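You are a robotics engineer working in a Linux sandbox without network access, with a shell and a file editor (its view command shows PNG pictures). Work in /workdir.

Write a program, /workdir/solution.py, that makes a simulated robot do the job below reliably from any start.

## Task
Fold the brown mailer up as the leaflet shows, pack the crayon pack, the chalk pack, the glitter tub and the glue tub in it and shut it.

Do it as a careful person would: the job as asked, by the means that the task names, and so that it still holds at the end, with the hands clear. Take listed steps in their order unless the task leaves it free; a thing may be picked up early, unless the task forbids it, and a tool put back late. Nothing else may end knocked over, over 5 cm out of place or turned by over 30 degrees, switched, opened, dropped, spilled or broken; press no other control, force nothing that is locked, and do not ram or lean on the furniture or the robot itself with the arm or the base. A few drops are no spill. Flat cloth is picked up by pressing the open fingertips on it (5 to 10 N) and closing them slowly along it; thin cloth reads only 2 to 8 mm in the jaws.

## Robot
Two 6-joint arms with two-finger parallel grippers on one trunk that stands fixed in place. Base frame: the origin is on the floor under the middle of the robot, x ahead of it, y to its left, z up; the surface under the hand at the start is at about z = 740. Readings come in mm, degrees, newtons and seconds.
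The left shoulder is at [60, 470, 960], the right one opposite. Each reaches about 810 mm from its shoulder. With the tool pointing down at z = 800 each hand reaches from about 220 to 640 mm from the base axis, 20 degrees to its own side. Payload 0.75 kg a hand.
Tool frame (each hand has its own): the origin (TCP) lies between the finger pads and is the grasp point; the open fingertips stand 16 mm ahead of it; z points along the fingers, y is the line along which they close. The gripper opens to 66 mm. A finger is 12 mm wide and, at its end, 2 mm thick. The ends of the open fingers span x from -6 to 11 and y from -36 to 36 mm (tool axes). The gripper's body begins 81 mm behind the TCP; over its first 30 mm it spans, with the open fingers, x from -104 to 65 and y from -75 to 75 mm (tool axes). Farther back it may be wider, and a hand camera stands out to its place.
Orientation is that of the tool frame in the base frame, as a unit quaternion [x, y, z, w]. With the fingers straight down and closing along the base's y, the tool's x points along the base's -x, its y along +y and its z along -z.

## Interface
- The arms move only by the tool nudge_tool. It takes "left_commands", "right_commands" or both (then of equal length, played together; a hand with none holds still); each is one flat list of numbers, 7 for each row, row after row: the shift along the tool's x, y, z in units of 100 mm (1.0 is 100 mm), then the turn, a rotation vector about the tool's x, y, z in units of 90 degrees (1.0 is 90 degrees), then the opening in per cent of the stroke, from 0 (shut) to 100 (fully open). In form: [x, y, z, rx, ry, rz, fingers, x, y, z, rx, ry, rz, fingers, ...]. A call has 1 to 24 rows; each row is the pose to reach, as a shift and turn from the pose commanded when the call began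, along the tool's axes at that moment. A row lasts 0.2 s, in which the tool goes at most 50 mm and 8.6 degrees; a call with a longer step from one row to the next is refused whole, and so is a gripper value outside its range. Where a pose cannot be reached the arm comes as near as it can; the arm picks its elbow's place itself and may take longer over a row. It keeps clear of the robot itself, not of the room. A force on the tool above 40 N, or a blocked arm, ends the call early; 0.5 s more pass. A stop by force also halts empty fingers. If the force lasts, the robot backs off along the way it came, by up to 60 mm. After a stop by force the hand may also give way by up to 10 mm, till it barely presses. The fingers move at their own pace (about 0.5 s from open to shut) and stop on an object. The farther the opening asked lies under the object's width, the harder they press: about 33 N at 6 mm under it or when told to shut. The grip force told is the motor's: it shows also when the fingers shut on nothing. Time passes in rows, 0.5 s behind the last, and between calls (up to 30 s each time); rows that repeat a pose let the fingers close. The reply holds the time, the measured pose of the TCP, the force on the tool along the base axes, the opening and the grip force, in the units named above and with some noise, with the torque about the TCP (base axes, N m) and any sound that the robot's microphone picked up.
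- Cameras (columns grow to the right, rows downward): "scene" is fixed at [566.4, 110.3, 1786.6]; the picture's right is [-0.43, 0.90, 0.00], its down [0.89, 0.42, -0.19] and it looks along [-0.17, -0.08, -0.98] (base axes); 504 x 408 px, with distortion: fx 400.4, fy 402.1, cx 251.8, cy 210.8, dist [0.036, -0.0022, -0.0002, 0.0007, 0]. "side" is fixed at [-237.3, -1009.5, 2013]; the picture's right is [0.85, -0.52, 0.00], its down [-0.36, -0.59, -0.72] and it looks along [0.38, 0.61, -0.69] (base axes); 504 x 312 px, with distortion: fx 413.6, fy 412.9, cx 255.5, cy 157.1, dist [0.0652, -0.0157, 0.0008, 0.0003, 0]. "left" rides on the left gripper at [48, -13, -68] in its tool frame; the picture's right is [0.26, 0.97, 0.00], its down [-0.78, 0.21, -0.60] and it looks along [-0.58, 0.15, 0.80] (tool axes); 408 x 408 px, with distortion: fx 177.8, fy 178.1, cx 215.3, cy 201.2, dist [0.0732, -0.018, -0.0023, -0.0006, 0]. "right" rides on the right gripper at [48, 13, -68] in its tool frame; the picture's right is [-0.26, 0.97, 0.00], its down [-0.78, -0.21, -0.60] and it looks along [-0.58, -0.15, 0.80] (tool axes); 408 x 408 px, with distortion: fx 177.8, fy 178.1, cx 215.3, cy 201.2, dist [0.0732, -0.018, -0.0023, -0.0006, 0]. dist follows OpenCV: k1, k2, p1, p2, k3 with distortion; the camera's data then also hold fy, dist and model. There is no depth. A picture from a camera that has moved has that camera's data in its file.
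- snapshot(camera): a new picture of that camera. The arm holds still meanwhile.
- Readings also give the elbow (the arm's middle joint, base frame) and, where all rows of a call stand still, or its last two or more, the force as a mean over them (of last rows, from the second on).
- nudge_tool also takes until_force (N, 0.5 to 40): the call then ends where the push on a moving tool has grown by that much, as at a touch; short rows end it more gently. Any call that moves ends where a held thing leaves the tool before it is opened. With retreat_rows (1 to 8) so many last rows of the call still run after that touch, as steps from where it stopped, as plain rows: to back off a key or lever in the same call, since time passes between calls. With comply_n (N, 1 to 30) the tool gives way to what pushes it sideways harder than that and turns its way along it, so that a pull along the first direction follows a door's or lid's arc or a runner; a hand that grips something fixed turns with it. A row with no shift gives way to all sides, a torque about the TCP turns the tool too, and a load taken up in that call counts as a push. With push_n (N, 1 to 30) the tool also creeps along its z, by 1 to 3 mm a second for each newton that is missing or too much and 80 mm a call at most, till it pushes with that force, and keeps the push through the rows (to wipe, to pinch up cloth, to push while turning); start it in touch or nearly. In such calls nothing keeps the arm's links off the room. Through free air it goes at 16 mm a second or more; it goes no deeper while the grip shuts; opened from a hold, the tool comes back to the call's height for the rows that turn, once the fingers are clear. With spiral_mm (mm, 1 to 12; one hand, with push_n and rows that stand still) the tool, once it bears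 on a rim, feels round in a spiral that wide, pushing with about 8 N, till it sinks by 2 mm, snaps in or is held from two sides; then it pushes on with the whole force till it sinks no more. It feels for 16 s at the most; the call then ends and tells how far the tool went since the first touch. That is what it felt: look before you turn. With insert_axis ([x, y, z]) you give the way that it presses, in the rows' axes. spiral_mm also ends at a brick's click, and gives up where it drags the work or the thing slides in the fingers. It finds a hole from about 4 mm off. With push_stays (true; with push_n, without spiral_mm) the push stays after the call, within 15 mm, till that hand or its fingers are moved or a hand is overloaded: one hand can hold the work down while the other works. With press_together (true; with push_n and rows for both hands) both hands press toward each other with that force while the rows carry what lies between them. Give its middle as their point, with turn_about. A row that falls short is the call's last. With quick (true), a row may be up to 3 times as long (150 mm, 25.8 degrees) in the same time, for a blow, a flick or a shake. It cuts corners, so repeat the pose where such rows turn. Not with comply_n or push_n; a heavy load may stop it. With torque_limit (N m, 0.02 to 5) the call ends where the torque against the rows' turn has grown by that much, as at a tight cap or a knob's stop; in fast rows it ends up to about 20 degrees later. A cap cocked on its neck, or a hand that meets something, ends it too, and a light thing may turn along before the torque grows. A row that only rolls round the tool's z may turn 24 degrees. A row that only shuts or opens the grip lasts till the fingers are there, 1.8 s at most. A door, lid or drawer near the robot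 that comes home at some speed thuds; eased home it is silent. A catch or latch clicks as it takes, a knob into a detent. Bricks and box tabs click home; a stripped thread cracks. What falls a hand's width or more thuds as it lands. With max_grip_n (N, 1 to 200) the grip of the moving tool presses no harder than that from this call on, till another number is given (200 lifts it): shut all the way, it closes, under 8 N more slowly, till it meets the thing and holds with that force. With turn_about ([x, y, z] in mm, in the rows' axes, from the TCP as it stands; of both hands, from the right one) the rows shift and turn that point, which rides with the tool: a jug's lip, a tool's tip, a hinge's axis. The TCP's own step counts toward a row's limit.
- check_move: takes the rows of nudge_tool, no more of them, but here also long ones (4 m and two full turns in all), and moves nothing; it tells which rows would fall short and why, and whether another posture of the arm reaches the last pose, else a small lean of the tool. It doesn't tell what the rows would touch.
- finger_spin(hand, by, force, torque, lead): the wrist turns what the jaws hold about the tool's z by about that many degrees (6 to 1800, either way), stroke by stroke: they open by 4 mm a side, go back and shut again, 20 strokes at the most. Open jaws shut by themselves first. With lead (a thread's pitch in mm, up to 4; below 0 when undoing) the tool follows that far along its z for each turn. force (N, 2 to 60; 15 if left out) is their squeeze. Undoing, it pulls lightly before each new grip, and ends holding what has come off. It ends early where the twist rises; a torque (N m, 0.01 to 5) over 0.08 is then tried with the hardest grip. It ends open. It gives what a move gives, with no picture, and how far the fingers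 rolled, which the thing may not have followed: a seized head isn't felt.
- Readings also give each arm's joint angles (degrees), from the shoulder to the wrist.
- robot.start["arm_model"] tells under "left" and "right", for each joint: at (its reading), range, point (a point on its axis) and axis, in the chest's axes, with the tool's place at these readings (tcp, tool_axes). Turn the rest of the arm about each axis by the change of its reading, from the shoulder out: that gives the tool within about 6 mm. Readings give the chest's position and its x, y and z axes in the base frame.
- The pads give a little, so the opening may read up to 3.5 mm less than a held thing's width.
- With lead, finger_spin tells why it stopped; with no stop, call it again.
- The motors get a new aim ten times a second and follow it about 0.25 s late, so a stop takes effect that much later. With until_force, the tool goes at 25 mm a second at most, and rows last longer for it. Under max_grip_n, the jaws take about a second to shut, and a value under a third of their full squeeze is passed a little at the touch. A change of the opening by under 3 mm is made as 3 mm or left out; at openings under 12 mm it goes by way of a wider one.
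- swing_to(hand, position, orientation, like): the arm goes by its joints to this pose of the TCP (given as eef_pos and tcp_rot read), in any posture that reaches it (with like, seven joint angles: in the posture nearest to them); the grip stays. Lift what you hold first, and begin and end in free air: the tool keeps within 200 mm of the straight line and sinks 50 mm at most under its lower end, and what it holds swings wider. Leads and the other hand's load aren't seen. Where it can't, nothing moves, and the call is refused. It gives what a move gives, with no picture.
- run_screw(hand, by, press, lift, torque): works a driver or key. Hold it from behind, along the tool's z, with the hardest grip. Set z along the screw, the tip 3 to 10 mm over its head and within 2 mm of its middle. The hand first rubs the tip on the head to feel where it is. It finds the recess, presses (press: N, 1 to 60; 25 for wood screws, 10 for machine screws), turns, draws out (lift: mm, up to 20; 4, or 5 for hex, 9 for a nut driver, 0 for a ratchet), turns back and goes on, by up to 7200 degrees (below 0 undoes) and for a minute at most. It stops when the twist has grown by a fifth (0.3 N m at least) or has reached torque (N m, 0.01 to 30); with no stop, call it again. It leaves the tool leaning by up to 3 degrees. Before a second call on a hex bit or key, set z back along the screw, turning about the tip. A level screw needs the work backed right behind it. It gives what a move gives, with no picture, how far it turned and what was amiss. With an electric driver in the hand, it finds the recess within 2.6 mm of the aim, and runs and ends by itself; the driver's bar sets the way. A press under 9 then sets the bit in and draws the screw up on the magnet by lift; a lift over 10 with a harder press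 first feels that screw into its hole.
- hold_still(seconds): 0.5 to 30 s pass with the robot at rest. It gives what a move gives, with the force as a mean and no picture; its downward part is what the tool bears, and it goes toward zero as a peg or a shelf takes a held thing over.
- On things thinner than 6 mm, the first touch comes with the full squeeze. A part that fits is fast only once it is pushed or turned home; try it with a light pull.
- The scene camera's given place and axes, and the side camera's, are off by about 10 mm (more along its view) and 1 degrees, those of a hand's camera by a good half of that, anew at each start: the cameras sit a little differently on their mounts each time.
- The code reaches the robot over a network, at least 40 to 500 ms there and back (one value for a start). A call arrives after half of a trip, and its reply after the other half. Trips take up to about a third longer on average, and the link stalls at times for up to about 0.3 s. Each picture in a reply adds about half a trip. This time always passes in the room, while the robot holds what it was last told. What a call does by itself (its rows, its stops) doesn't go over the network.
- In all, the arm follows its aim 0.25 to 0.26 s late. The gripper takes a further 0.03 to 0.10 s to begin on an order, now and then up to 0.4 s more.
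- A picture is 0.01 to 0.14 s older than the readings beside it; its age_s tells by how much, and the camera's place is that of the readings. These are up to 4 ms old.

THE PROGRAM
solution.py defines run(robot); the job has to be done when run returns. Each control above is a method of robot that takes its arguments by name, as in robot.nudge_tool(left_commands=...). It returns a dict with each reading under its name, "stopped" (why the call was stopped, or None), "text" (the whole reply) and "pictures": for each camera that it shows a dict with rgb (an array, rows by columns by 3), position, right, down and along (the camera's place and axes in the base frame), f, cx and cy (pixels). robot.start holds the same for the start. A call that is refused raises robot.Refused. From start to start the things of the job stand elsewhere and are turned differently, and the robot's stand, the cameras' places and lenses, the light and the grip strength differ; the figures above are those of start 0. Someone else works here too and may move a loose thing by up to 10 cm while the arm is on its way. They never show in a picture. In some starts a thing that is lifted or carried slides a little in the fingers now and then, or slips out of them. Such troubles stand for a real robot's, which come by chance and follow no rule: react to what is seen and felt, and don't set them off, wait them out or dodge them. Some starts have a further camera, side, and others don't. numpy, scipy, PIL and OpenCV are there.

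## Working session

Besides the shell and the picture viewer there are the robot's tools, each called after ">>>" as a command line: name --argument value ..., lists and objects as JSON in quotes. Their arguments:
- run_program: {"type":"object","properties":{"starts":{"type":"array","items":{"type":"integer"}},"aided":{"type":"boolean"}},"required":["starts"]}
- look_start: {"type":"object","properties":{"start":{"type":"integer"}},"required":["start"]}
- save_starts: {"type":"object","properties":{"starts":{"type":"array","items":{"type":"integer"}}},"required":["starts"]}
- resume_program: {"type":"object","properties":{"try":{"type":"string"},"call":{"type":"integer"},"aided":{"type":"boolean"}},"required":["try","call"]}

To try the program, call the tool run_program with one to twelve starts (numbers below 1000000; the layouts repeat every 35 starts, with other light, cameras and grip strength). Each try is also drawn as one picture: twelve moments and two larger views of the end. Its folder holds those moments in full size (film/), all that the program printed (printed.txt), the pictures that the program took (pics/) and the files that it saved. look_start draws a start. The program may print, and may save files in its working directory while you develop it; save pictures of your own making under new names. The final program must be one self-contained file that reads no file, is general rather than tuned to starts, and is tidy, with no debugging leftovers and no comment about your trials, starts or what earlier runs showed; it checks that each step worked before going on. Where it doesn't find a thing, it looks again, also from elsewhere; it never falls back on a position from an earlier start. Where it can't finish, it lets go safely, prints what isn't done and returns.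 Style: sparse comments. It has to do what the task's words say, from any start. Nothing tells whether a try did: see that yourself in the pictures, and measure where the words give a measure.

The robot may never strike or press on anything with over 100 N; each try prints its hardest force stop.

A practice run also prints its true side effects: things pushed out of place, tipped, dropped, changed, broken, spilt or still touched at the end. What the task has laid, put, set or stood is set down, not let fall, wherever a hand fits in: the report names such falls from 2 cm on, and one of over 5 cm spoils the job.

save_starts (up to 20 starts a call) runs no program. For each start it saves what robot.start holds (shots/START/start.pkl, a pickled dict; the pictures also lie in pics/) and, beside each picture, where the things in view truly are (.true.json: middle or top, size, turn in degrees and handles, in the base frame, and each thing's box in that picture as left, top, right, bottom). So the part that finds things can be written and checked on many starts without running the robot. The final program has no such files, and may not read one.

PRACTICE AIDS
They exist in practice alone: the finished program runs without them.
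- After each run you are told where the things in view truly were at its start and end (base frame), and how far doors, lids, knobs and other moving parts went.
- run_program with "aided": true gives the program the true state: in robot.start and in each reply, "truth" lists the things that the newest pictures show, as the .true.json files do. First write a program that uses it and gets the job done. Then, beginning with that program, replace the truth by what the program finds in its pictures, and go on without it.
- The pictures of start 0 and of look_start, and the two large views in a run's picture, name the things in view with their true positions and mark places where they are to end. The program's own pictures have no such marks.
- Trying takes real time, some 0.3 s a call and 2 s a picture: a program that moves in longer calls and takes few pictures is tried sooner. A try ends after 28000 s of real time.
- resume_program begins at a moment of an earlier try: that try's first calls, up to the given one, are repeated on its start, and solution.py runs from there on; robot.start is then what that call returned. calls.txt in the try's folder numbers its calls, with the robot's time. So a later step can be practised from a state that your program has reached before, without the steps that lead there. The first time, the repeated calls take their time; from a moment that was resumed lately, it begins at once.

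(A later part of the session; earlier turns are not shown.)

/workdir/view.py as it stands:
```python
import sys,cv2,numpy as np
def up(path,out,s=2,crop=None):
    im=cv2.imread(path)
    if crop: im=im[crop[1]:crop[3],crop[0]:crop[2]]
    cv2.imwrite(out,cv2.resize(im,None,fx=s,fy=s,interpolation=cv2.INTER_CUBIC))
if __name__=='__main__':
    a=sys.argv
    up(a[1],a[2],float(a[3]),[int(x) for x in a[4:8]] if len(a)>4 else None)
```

View /workdir/tmp/a.png

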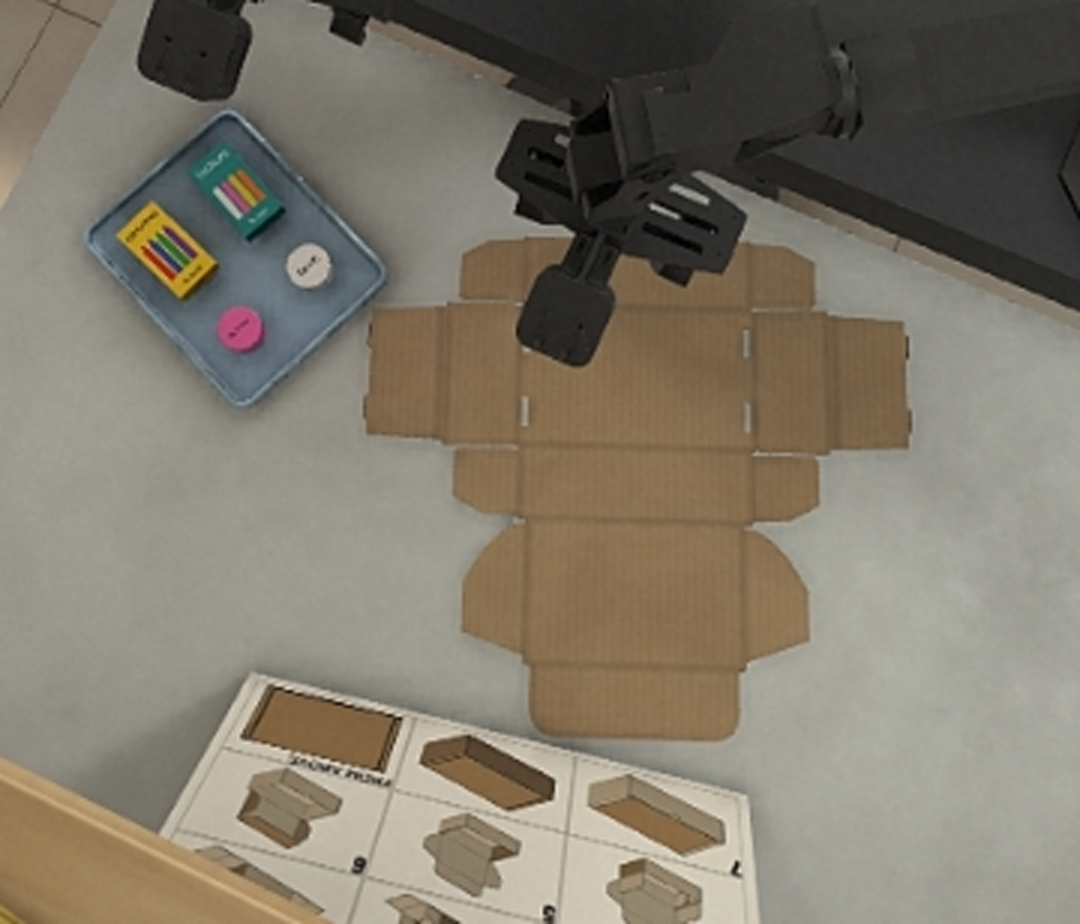

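View /workdir/tmp/b.png

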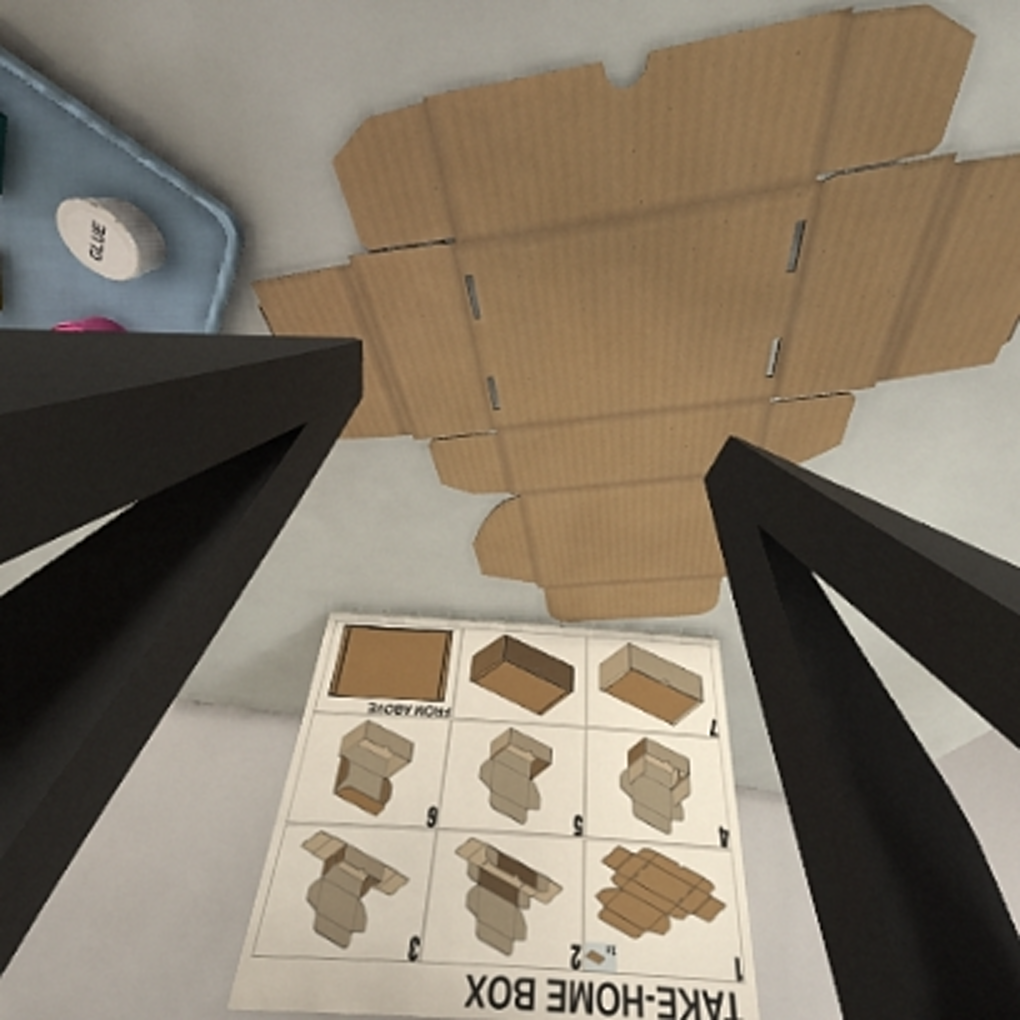

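```bash
cd /workdir; python3 - <<'E'
import cv2,numpy as np,json
ims=[cv2.imread(f'shots/{s}/pics/000_scene.png') for s in range(35)]
print([i.shape for i in ims])
for k in range(3):
    sub=ims[k*12:k*12+12]
    sub=[cv2.resize(i,(504,408)) for i in sub]
    while len(sub)<12: sub.append(np.zeros_like(sub[0]))
    cv2.imwrite(f'tmp/m{k}.png',np.vstack([np.hstack(sub[r*4:r*4+4]) for r in range(3)]))
names={}
for s in range(35):
    for c in ['scene','left','right','side']:
        for t in json.load(open(f'shots/{s}/pics/000_{c}.true.json'))['things']: names.setdefault(t['name'],[]).append((s,c))
for k,v in names.items(): print(k,len(v))
for s in range(35): print(s,open(f'shots/{s}/pics/000_scene.json').read()[:200])
E
```

```text
[(408, 504, 3), (408, 504, 3), (408, 504, 3), (408, 504, 3), (408, 504, 3), (408, 504, 3), (408, 504, 3), (408, 504, 3), (408, 504, 3), (408, 504, 3), (408, 504, 3), (408, 504, 3), (408, 504, 3), (408, 504, 3), (408, 504, 3), (408, 504, 3), (408, 504, 3), (408, 504, 3), (408, 504, 3), (408, 504, 3), (408, 504, 3), (408, 504, 3), (408, 504, 3), (408, 504, 3), (408, 504, 3), (408, 504, 3), (408, 504, 3), (408, 504, 3), (408, 504, 3), (408, 504, 3), (408, 504, 3), (408, 504, 3), (408, 504, 3), (408, 504, 3), (408, 504, 3)]
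brown mailer 140
crayon pack 140
brown mailer inside 140
chalk pack 140
glitter tub 140
glue tub 140
brown mailer front wall 120
brown mailer right front ear 120
brown mailer right outer wall 132
brown mailer right wall top 132
brown mailer back wall 140
brown mailer right back ear 136
brown mailer right inner wall 128
brown mailer left front ear 44
brown mailer left outer wall 56
brown mailer left wall top 16
brown mailer right lid wing 100
brown mailer lid 96
goods tray 120
brown mailer tuck flap 24
brown mailer left back ear 20
brown mailer left lid wing 12
brown mailer left inner wall 4
0 {"position": [566.4, 110.3, 1786.6], "right": [-0.4314, 0.9022, 0.0], "down": [0.8852, 0.4232, -0.1931], "along": [-0.1742, -0.0833, -0.9812], "f": 400.4, "cx": 251.8, "cy": 210.8, "fy": 402.1, "dist"
1 {"position": [609.6, 245.9, 1759.5], "right": [-0.575, 0.8182, 0.0], "down": [0.7839, 0.5509, -0.2865], "along": [-0.2344, -0.1647, -0.9581], "f": 426.4, "cx": 251.8, "cy": 210.8, "fy": 428.1, "dist":
2 {"position": [621.4, 205.8, 1794.5], "right": [-0.5577, 0.8301, 0.0], "down": [0.787, 0.5288, -0.3178], "along": [-0.2638, -0.1772, -0.9482], "f": 341.1, "cx": 251.8, "cy": 210.8, "fy": 342.5, "dist":
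3 {"position": [231.9, 303.4, 1769.1], "right": [-0.6077, -0.7942, 0.0], "down": [-0.7676, 0.5873, -0.2568], "along": [0.2039, -0.156, -0.9665], "f": 410.9, "cx": 251.8, "cy": 210.8, "fy": 412.6, "dist"
4 {"position": [231.2, 212.2, 1759.1], "right": [-0.867, -0.4983, 0.0], "down": [-0.4942, 0.8598, -0.1287], "along": [0.0641, -0.1115, -0.9917], "f": 388.2, "cx": 251.8, "cy": 210.8, "fy": 389.8, "dist"
5 {"position": [237.0, 306.4, 1721.6], "right": [-0.7939, -0.608, 0.0], "down": [-0.5749, 0.7506, -0.3257], "along": [0.198, -0.2586, -0.9455], "f": 372.1, "cx": 251.8, "cy": 210.8, "fy": 373.6, "dist":
6 {"position": [457.4, 65.2, 1790.3], "right": [-0.4551, 0.8905, 0.0], "down": [0.8844, 0.4519, -0.1168], "along": [-0.104, -0.0531, -0.9932], "f": 389.6, "cx": 251.8, "cy": 210.8, "fy": 391.2, "dist": 
7 {"position": [346.3, 266.3, 1785.7], "right": [-0.9754, 0.2206, 0.0], "down": [0.2163, 0.9566, -0.1953], "along": [-0.0431, -0.1905, -0.9808], "f": 370.7, "cx": 251.8, "cy": 210.8, "fy": 372.2, "dist"
8 {"position": [381.3, 363.7, 1768.9], "right": [-0.9902, -0.14, 0.0], "down": [-0.1349, 0.9541, -0.2674], "along": [0.0374, -0.2648, -0.9636], "f": 357.4, "cx": 251.8, "cy": 210.8, "fy": 358.9, "dist":
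9 {"position": [531.2, 231.8, 1784.3], "right": [-0.8637, 0.504, 0.0], "down": [0.4776, 0.8184, -0.3195], "along": [-0.161, -0.276, -0.9476], "f": 383.7, "cx": 251.8, "cy": 210.8, "fy": 385.3, "dist": [
10 {"position": [266.8, 197.2, 1778.7], "right": [-0.8043, -0.5943, 0.0], "down": [-0.5869, 0.7942, -0.1575], "along": [0.0936, -0.1267, -0.9875], "f": 391.8, "cx": 251.8, "cy": 210.8, "fy": 393.4, "dist
11 {"position": [226.6, 214.5, 1707.4], "right": [-0.762, -0.6475, 0.0], "down": [-0.6286, 0.7397, -0.2402], "along": [0.1555, -0.183, -0.9707], "f": 429.4, "cx": 251.8, "cy": 210.8, "fy": 431.1, "dist":
12 {"position": [148.7, 317.8, 1702.1], "right": [-0.8176, -0.5759, 0.0], "down": [-0.5419, 0.7693, -0.3383], "along": [0.1948, -0.2766, -0.941], "f": 429.3, "cx": 251.8, "cy": 210.8, "fy": 431.1, "dist"
13 {"position": [314.9, 390.5, 1729.0], "right": [-0.9257, -0.3783, 0.0], "down": [-0.3632, 0.889, -0.2789], "along": [0.1055, -0.2581, -0.9603], "f": 394.1, "cx": 251.8, "cy": 210.8, "fy": 395.7, "dist"
14 {"position": [57.4, 54.1, 1724.9], "right": [0.2218, -0.9751, 0.0], "down": [-0.9157, -0.2083, -0.3435], "along": [0.335, 0.0762, -0.9391], "f": 440.3, "cx": 251.8, "cy": 210.8, "fy": 442.1, "dist": [
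15 {"position": [443.3, 240.0, 1776.6], "right": [-0.9424, 0.3345, 0.0], "down": [0.3288, 0.9263, -0.1841], "along": [-0.0616, -0.1735, -0.9829], "f": 382.7, "cx": 251.8, "cy": 210.8, "fy": 384.3, "dist"
16 {"position": [330.1, 264.6, 1792.7], "right": [-0.8217, -0.5699, 0.0], "down": [-0.5496, 0.7925, -0.2643], "along": [0.1506, -0.2172, -0.9644], "f": 353.3, "cx": 251.8, "cy": 210.8, "fy": 354.7, "dist
17 {"position": [206.2, -107.0, 1707.4], "right": [0.9263, -0.3768, 0.0], "down": [-0.3445, -0.8468, -0.4053], "along": [0.1527, 0.3754, -0.9142], "f": 429.0, "cx": 251.8, "cy": 210.8, "fy": 430.8, "dist
18 {"position": [89.3, 22.8, 1752.0], "right": [-0.2151, -0.9766, 0.0], "down": [-0.9341, 0.2057, -0.2918], "along": [0.285, -0.0628, -0.9565], "f": 435.1, "cx": 251.8, "cy": 210.8, "fy": 436.9, "dist": 
19 {"position": [93.4, 120.8, 1767.4], "right": [-0.3388, -0.9409, 0.0], "down": [-0.9187, 0.3308, -0.2159], "along": [0.2031, -0.0731, -0.9764], "f": 447.9, "cx": 251.8, "cy": 210.8, "fy": 449.8, "dist"
20 {"position": [189.7, 474.5, 2042.3], "right": [-0.8483, -0.5296, 0.0], "down": [-0.4935, 0.7906, -0.3625], "along": [0.192, -0.3075, -0.932], "f": 539.1, "cx": 251.8, "cy": 210.8, "fy": 541.3, "dist":
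21 {"position": [114.3, -206.1, 1729.3], "right": [0.7999, -0.6001, 0.0], "down": [-0.5694, -0.759, -0.3157], "along": [0.1895, 0.2525, -0.9489], "f": 342.2, "cx": 251.8, "cy": 210.8, "fy": 343.6, "dist"
22 {"position": [26.1, 27.9, 2114.8], "right": [-0.3144, -0.9493, 0.0], "down": [-0.9233, 0.3058, -0.2323], "along": [0.2205, -0.073, -0.9726], "f": 551.0, "cx": 251.8, "cy": 210.8, "fy": 553.3, "dist": 
23 {"position": [345.6, 241.0, 1774.3], "right": [-0.9279, -0.3728, 0.0], "down": [-0.3695, 0.9198, -0.1323], "along": [0.0493, -0.1228, -0.9912], "f": 404.7, "cx": 251.8, "cy": 210.8, "fy": 406.3, "dist
24 {"position": [261.0, 434.9, 1801.2], "right": [-0.9303, -0.3667, 0.0], "down": [-0.3459, 0.8777, -0.3316], "along": [0.1216, -0.3085, -0.9434], "f": 371.7, "cx": 251.8, "cy": 210.8, "fy": 373.2, "dist
25 {"position": [91.6, 217.1, 2152.8], "right": [-0.3794, -0.9252, 0.0], "down": [-0.8898, 0.3648, -0.2742], "along": [0.2537, -0.104, -0.9617], "f": 551.0, "cx": 251.8, "cy": 210.8, "fy": 553.3, "dist":
26 {"position": [280.4, 466.2, 1721.9], "right": [-0.8982, -0.4397, 0.0], "down": [-0.4153, 0.8484, -0.3282], "along": [0.1443, -0.2948, -0.9446], "f": 380.5, "cx": 251.8, "cy": 210.8, "fy": 382.1, "dist
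27 {"position": [335.8, 99.5, 1789.8], "right": [-0.86, -0.5103, 0.0], "down": [-0.5045, 0.8504, -0.1494], "along": [0.0762, -0.1285, -0.9888], "f": 392.0, "cx": 251.8, "cy": 210.8, "fy": 393.6, "dist": 
28 {"position": [194.3, 157.4, 1800.3], "right": [-0.8355, -0.5495, 0.0], "down": [-0.5368, 0.8162, -0.2136], "along": [0.1174, -0.1785, -0.9769], "f": 407.9, "cx": 251.8, "cy": 210.8, "fy": 409.5, "dist
29 {"position": [23.4, -31.7, 1687.8], "right": [-0.2825, -0.9593, 0.0], "down": [-0.9005, 0.2652, -0.3447], "along": [0.3307, -0.0974, -0.9387], "f": 416.5, "cx": 251.8, "cy": 210.8, "fy": 418.2, "dist"
30 {"position": [154.3, 258.1, 1725.9], "right": [-0.7569, -0.6536, 0.0], "down": [-0.6235, 0.7221, -0.2997], "along": [0.1959, -0.2268, -0.954], "f": 433.5, "cx": 251.8, "cy": 210.8, "fy": 435.3, "dist"
31 {"position": [134.9, 321.4, 2095.4], "right": [-0.6989, -0.7152, 0.0], "down": [-0.6904, 0.6747, -0.2611], "along": [0.1867, -0.1825, -0.9653], "f": 551.0, "cx": 251.8, "cy": 210.8, "fy": 553.3, "dist
32 {"position": [432.7, 474.8, 1733.3], "right": [-0.9685, -0.2489, 0.0], "down": [-0.2334, 0.9083, -0.3471], "along": [0.0864, -0.3362, -0.9378], "f": 362.2, "cx": 251.8, "cy": 210.8, "fy": 363.6, "dist
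33 {"position": [472.0, 331.0, 2118.8], "right": [-0.8041, 0.5945, 0.0], "down": [0.5881, 0.7954, -0.1462], "along": [-0.0869, -0.1175, -0.9893], "f": 551.0, "cx": 251.8, "cy": 210.8, "fy": 553.3, "dist"
34 {"position": [258.4, 364.6, 1730.4], "right": [-0.9316, -0.3634, 0.0], "down": [-0.3365, 0.8627, -0.3774], "along": [0.1371, -0.3516, -0.9261], "f": 350.0, "cx": 251.8, "cy": 210.8, "fy": 351.5, "dist
```

View /workdir/tmp/m0.png

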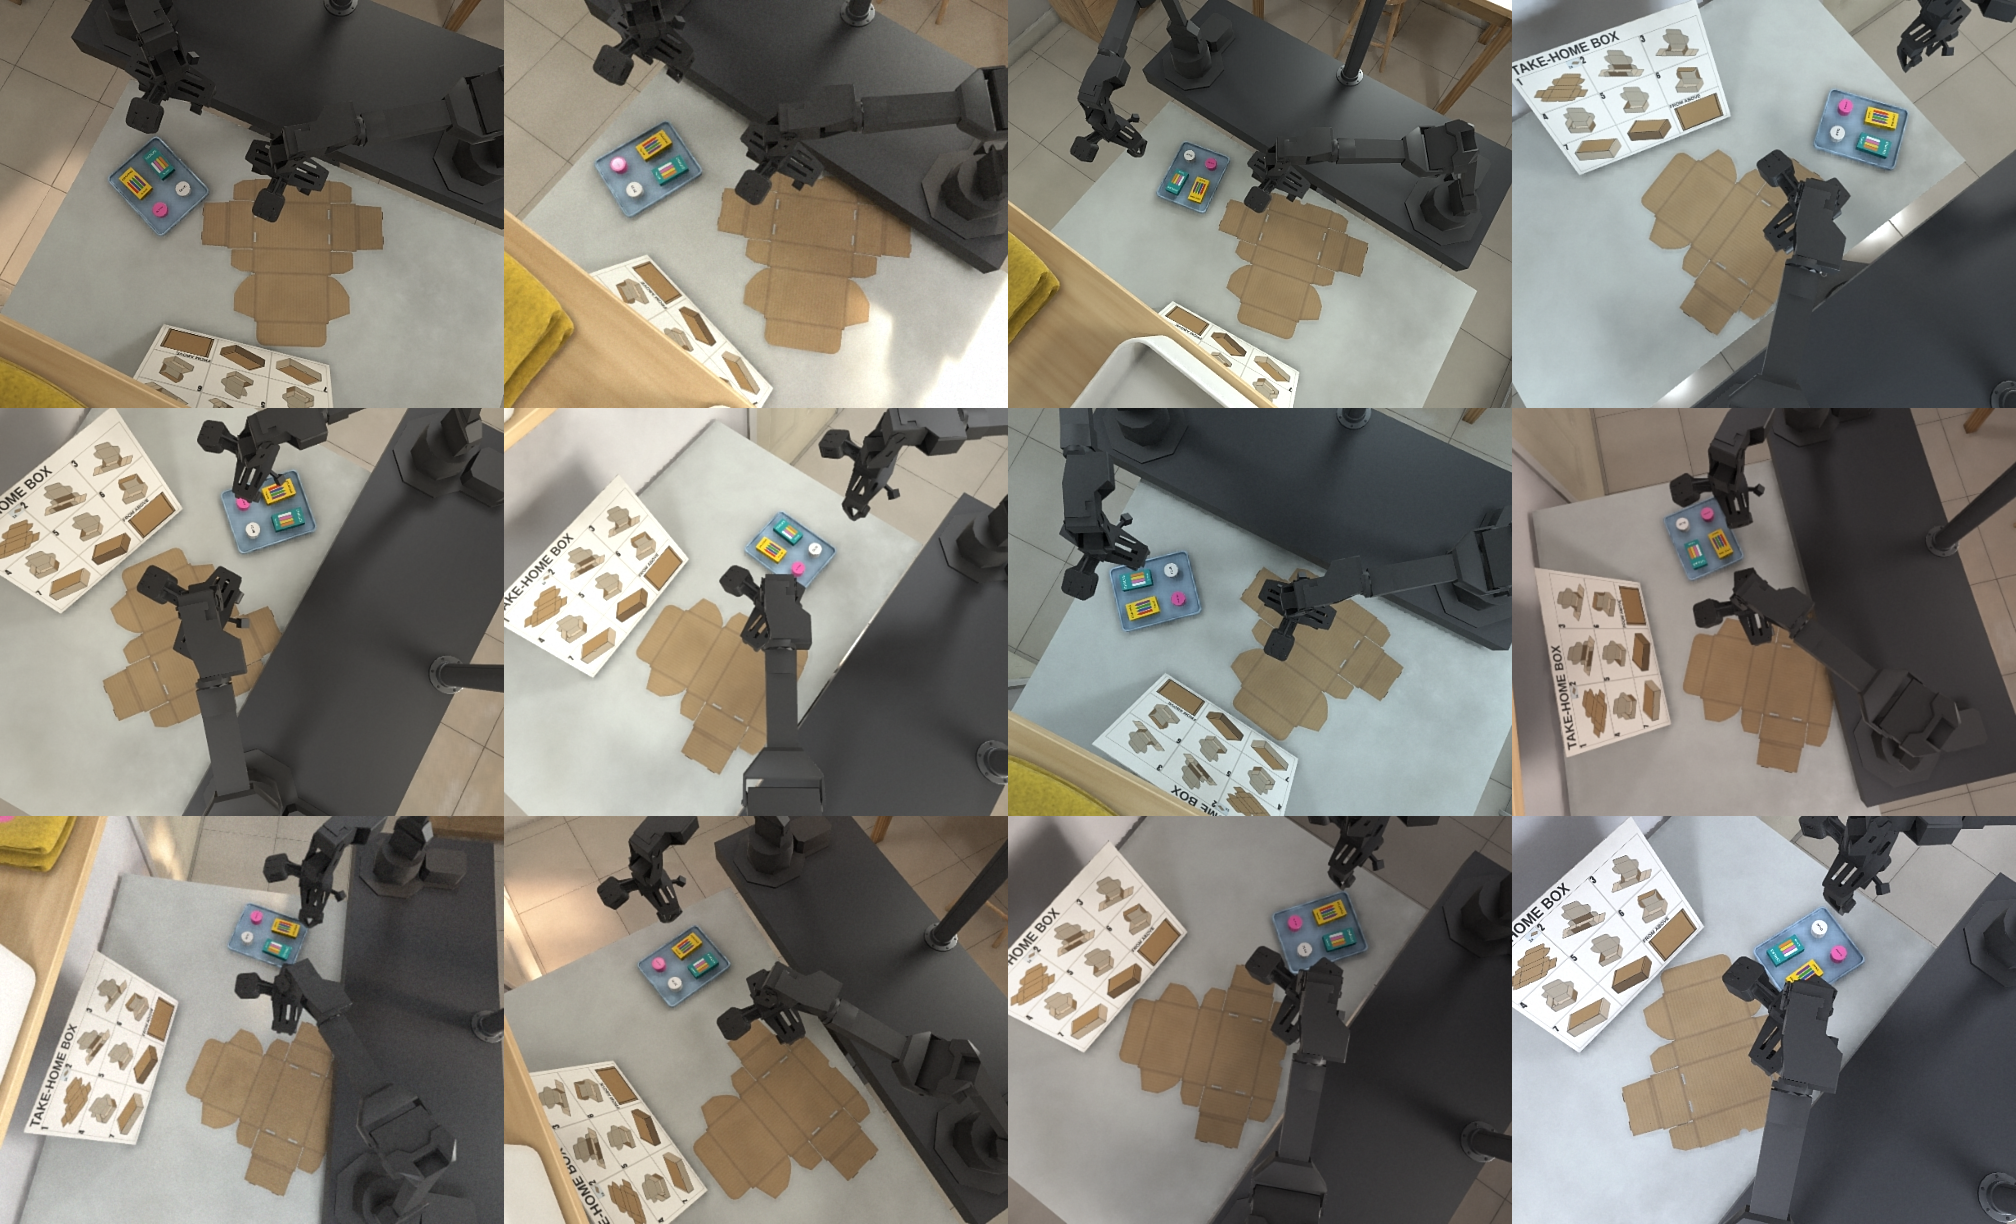

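View /workdir/tmp/m1.png

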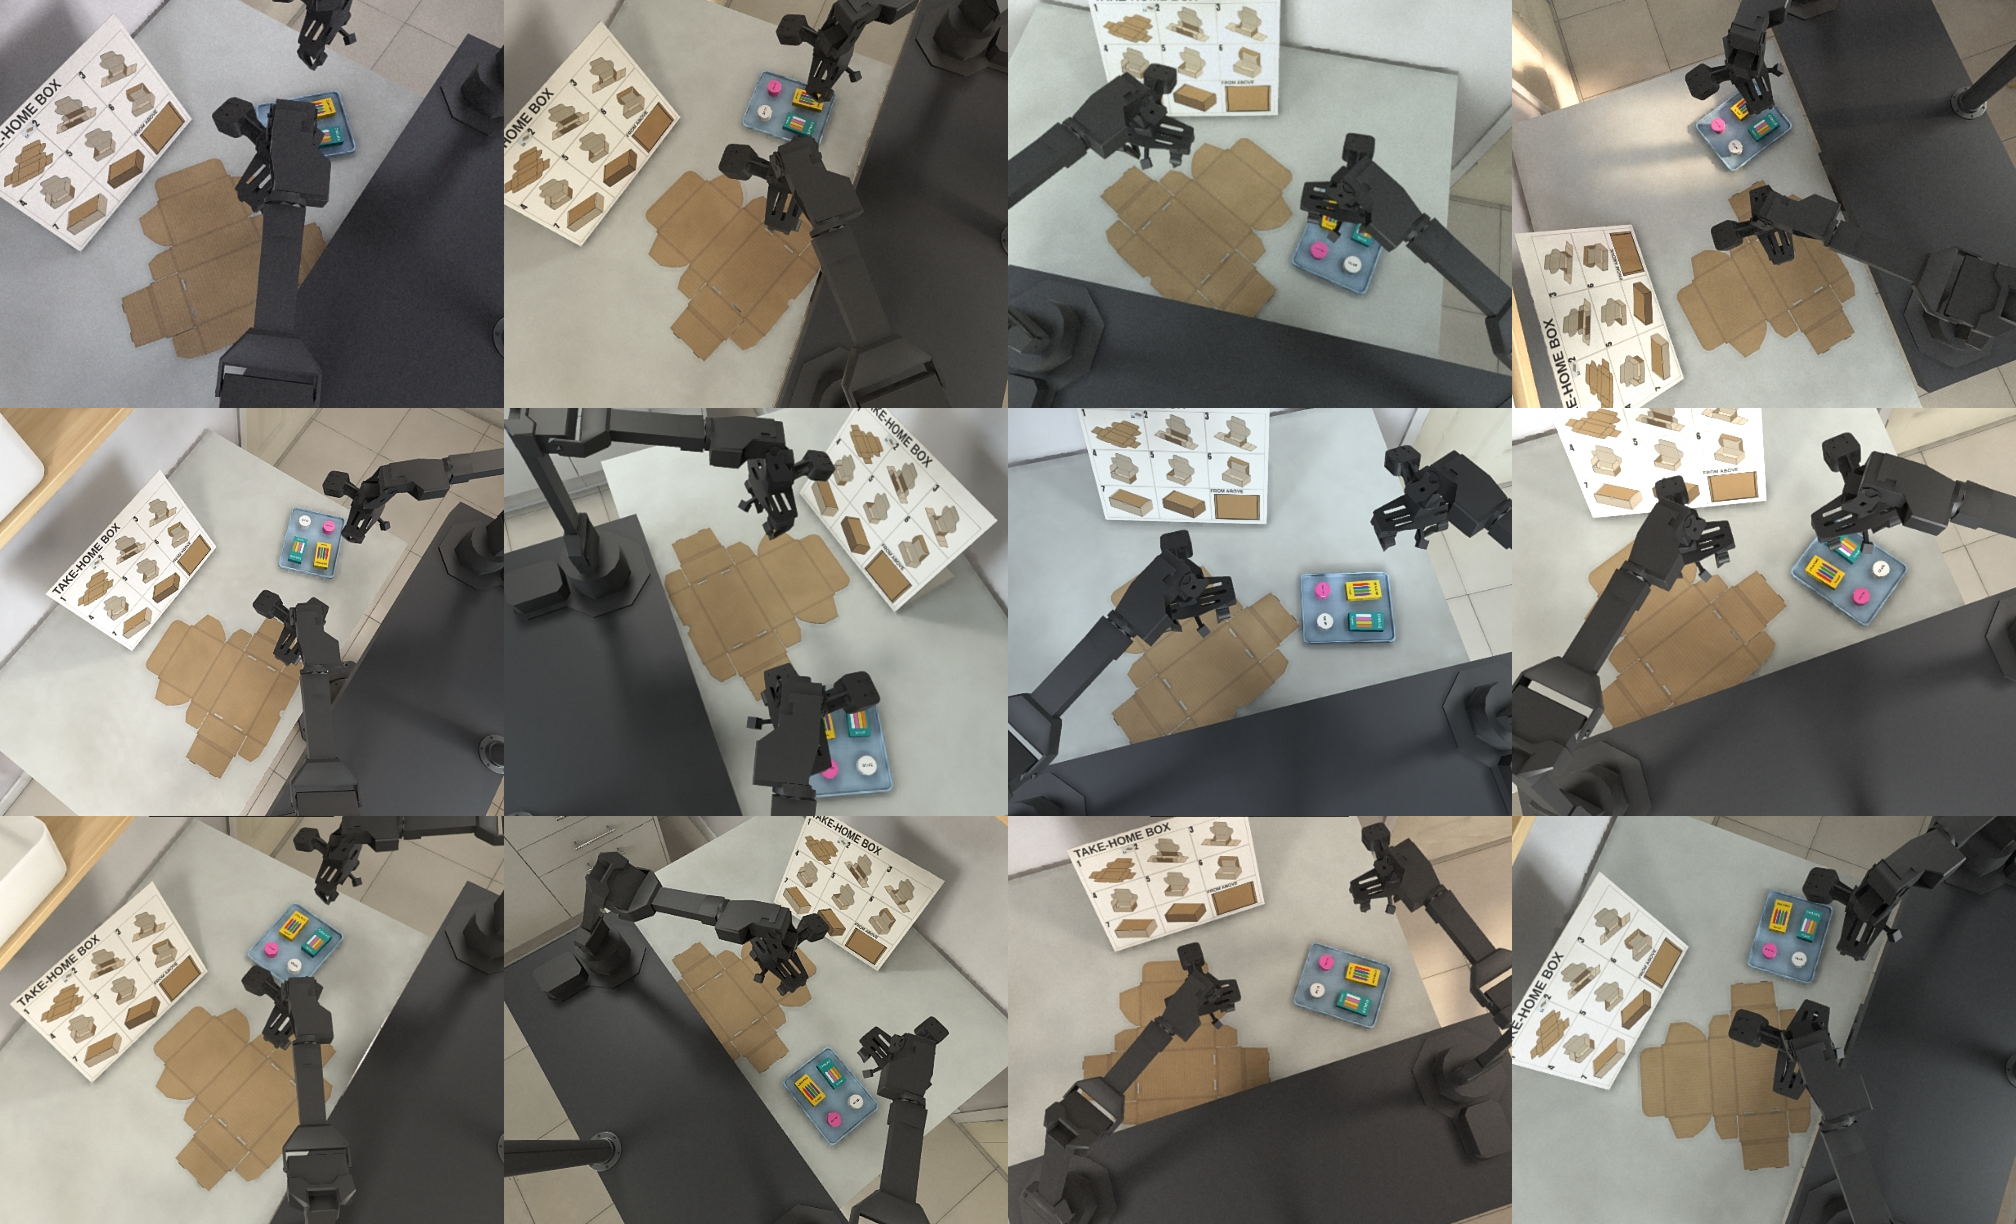

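View /workdir/tmp/m2.png

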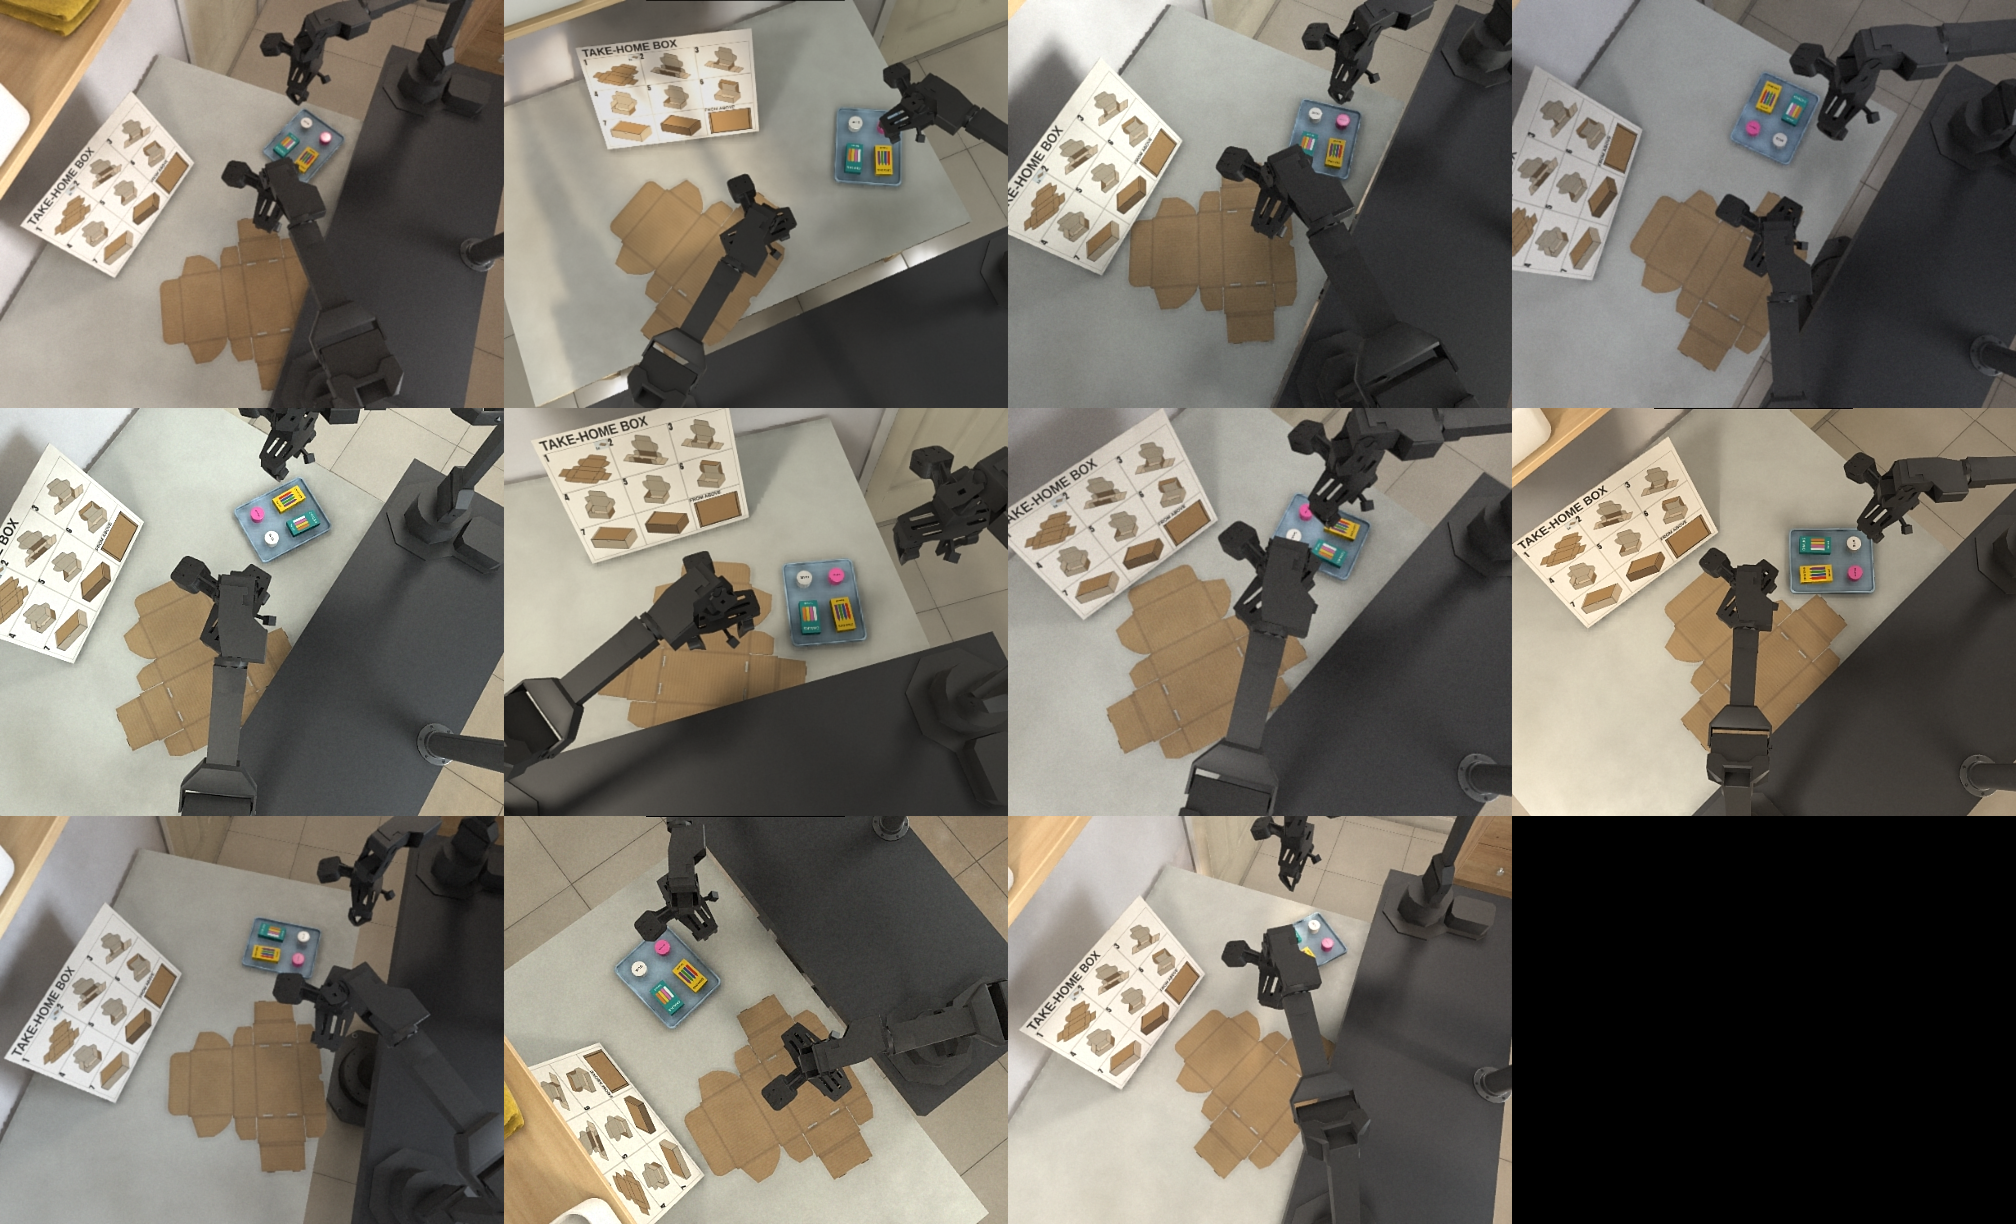

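```bash
cd /workdir; python3 - <<'E'
import json,numpy as np
acc={}
for s in range(35):
    d={}
    for c in ['scene','left','right','side']:
        for t in json.load(open(f'shots/{s}/pics/000_{c}.true.json'))['things']: d[t['name']]=t
    m=d['brown mailer']; 
    a=np.radians(m['yaw']); R=np.array([[np.cos(a),np.sin(a)],[-np.sin(a),np.cos(a)]])
    c=np.array(m['centre'][:2])
    for k,t in d.items():
        if 'mailer' in k and k!='brown mailer':
            for f in ['centre','pivot','top']:
                if f in t: acc.setdefault((k,f),[]).append(list(R@(np.array(t[f][:2])-c))+[t[f][2]])
            if 'handles' in t: acc.setdefault((k,'h'),[]).append(list(R@(np.array(t['handles'][0][:2])-c))+[t['handles'][0][2]])
            if 'axis' in t: acc.setdefault((k,'axis'),[]).append(list(R@(np.array(t['axis'][:2])))+[t['shut_open'][0]])
    if s==1: print(d['goods tray'])
for k,v in sorted(acc.items()): print(k,len(v),np.round(np.mean(v,0),1))
E
python3 view.py shots/22/pics/000_scene.png tmp/a.png 5 50 0 270 150;python3 view.py shots/29/pics/000_scene.png tmp/b.png 5 20 0 260 160
```

```text
{'name': 'goods tray', 'centre': [426.0, -200.0, 746.0], 'size': [180.0, 220.0, 13.0], 'yaw': 70.0, 'tilt': 0, 'foot_top_z': [740.0, 753.0], 'box': [317, 203, 431, 302]}
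('brown mailer back wall', 'axis') 35 [ 1. -0. 90.]
('brown mailer back wall', 'centre') 35 [2.00e-01 9.31e+01 7.41e+02]
('brown mailer back wall', 'pivot') 35 [  0.   61.6 741. ]
('brown mailer front wall', 'axis') 30 [-1.  0. 90.]
('brown mailer front wall', 'centre') 30 [-1.00e-01 -9.26e+01  7.41e+02]
('brown mailer front wall', 'pivot') 30 [-1.00e-01 -6.15e+01  7.41e+02]
('brown mailer inside', 'top') 35 [  0.   4. 743.]
('brown mailer left back ear', 'axis') 5 [ 0.  1. 90.]
('brown mailer left back ear', 'centre') 5 [-127.2   91.9  741. ]
('brown mailer left back ear', 'h') 5 [-149.2   88.2  741. ]
('brown mailer left back ear', 'pivot') 5 [-99.7  94.  741. ]
('brown mailer left front ear', 'axis') 11 [ 0.  1. 90.]
('brown mailer left front ear', 'centre') 11 [-127.5  -91.5  741. ]
('brown mailer left front ear', 'h') 11 [-149.5  -87.6  741. ]
('brown mailer left front ear', 'pivot') 11 [-99.9 -93.6 741. ]
('brown mailer left inner wall', 'axis') 1 [ 0.  1. 90.]
('brown mailer left inner wall', 'centre') 1 [-2.037e+02  3.000e-01  7.410e+02]
('brown mailer left inner wall', 'h') 1 [-227.     1.1  741. ]
('brown mailer left inner wall', 'pivot') 1 [-1.728e+02  3.000e-01  7.410e+02]
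('brown mailer left lid wing', 'axis') 3 [ 0.  1. 90.]
('brown mailer left lid wing', 'centre') 3 [-114.3  186.4  741. ]
('brown mailer left lid wing', 'h') 3 [-136.9  199.   741. ]
('brown mailer left lid wing', 'pivot') 3 [-90.9 183.2 741. ]
('brown mailer left outer wall', 'axis') 14 [ 0.  1. 90.]
('brown mailer left outer wall', 'centre') 14 [-1.35e+02  3.00e-01  7.41e+02]
('brown mailer left outer wall', 'pivot') 14 [-1.034e+02  1.000e-01  7.410e+02]
('brown mailer left wall top', 'axis') 4 [-0.  1. 90.]
('brown mailer left wall top', 'centre') 4 [-1.699e+02  2.000e-01  7.410e+02]
('brown mailer left wall top', 'pivot') 4 [-1.662e+02  5.000e-01  7.410e+02]
('brown mailer lid', 'axis') 24 [ 1. -0. 90.]
('brown mailer lid', 'centre') 24 [2.000e-01 1.844e+02 7.410e+02]
('brown mailer lid', 'pivot') 24 [1.000e-01 1.246e+02 7.410e+02]
('brown mailer right back ear', 'axis') 34 [-0. -1. 90.]
('brown mailer right back ear', 'centre') 34 [127.5  91.6 741. ]
('brown mailer right back ear', 'h') 34 [149.4  87.5 741. ]
('brown mailer right back ear', 'pivot') 34 [100.   93.5 741. ]
('brown mailer right front ear', 'axis') 30 [-0. -1. 90.]
('brown mailer right front ear', 'centre') 30 [127.3 -91.9 741. ]
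('brown mailer right front ear', 'h') 30 [149.4 -87.8 741. ]
('brown mailer right front ear', 'pivot') 30 [ 99.8 -93.9 741. ]
('brown mailer right inner wall', 'axis') 32 [-0. -1. 90.]
('brown mailer right inner wall', 'centre') 32 [ 2.041e+02 -3.000e-01  7.410e+02]
('brown mailer right inner wall', 'h') 32 [ 2.274e+02 -3.000e-01  7.410e+02]
('brown mailer right inner wall', 'pivot') 32 [ 1.731e+02 -2.000e-01  7.410e+02]
('brown mailer right lid wing', 'axis') 25 [-0. -1. 90.]
('brown mailer right lid wing', 'centre') 25 [115.8 185.3 741. ]
('brown mailer right lid wing', 'h') 25 [138.4 198.2 741. ]
('brown mailer right lid wing', 'pivot') 25 [ 92.3 182.7 741. ]
('brown mailer right outer wall', 'axis') 33 [-0. -1. 90.]
('brown mailer right outer wall', 'centre') 33 [ 1.35e+02 -2.00e-01  7.41e+02]
('brown mailer right outer wall', 'pivot') 33 [ 1.033e+02 -1.000e-01  7.410e+02]
('brown mailer right wall top', 'axis') 33 [-0. -1. 90.]
('brown mailer right wall top', 'centre') 33 [ 1.697e+02 -2.000e-01  7.410e+02]
('brown mailer right wall top', 'pivot') 33 [ 1.663e+02 -2.000e-01  7.410e+02]
('brown mailer tuck flap', 'axis') 6 [ 1. -0. 90.]
('brown mailer tuck flap', 'centre') 6 [  0.8 272.1 741. ]
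('brown mailer tuck flap', 'h') 6 [  1.  292.1 741. ]
('brown mailer tuck flap', 'pivot') 6 [  1.  244.3 741. ]
```

View /workdir/tmp/b.png

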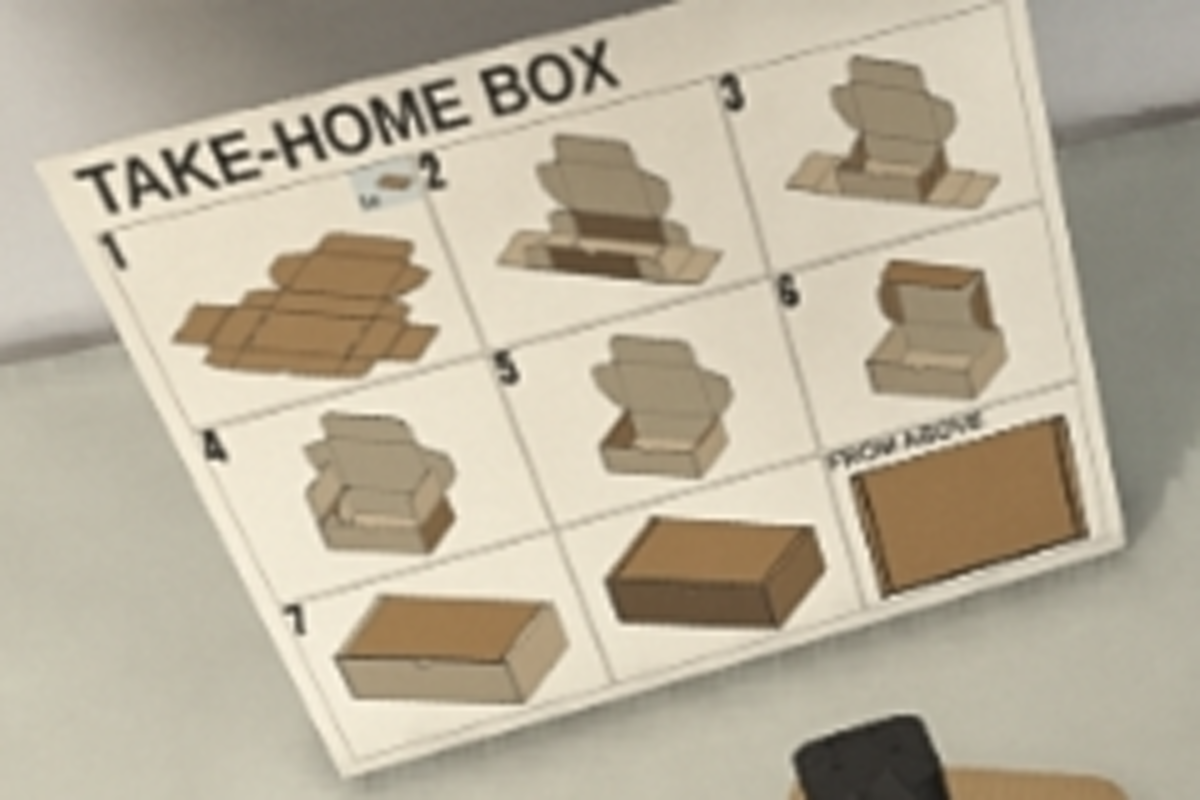

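```bash
cd /workdir
cat > solution.py <<'E'
import numpy as np, time
from scipy.spatial.transform import Rotation as Rot
def run(robot):
    print([m for m in dir(robot) if not m.startswith('_')])
    t=time.time()
    r=robot.nudge_tool(left_commands=[0,0,0,0,0,0,100]*3)
    print(r['text']); print(r.keys(), r['pictures'].keys(), time.time()-t)
    print(r.get('truth'))
    r=robot.nudge_tool(left_commands=[0,0,0.3,0,0,0,0, 0,0,0.6,0,0,0,0,0,0,0.6,0,0,0,0],right_commands=[0,0,0,0,0,0,0]*3)
    print(r['text']); print(r['pictures'].keys())
    r=robot.hold_still(seconds=1)
    print(r['text'])
    r=robot.check_move(left_commands=[0,0,5,0,0,0,0])
    print(r)
    r=robot.check_move(left_commands=[0,0,1,0,0,0,0])
    print(r)
    for c in ['scene','left','right']:
        r=robot.snapshot(camera=c)
        print(r['text'],r.keys())
    print(r.get('truth'))
E
```

```text
(no output)
```

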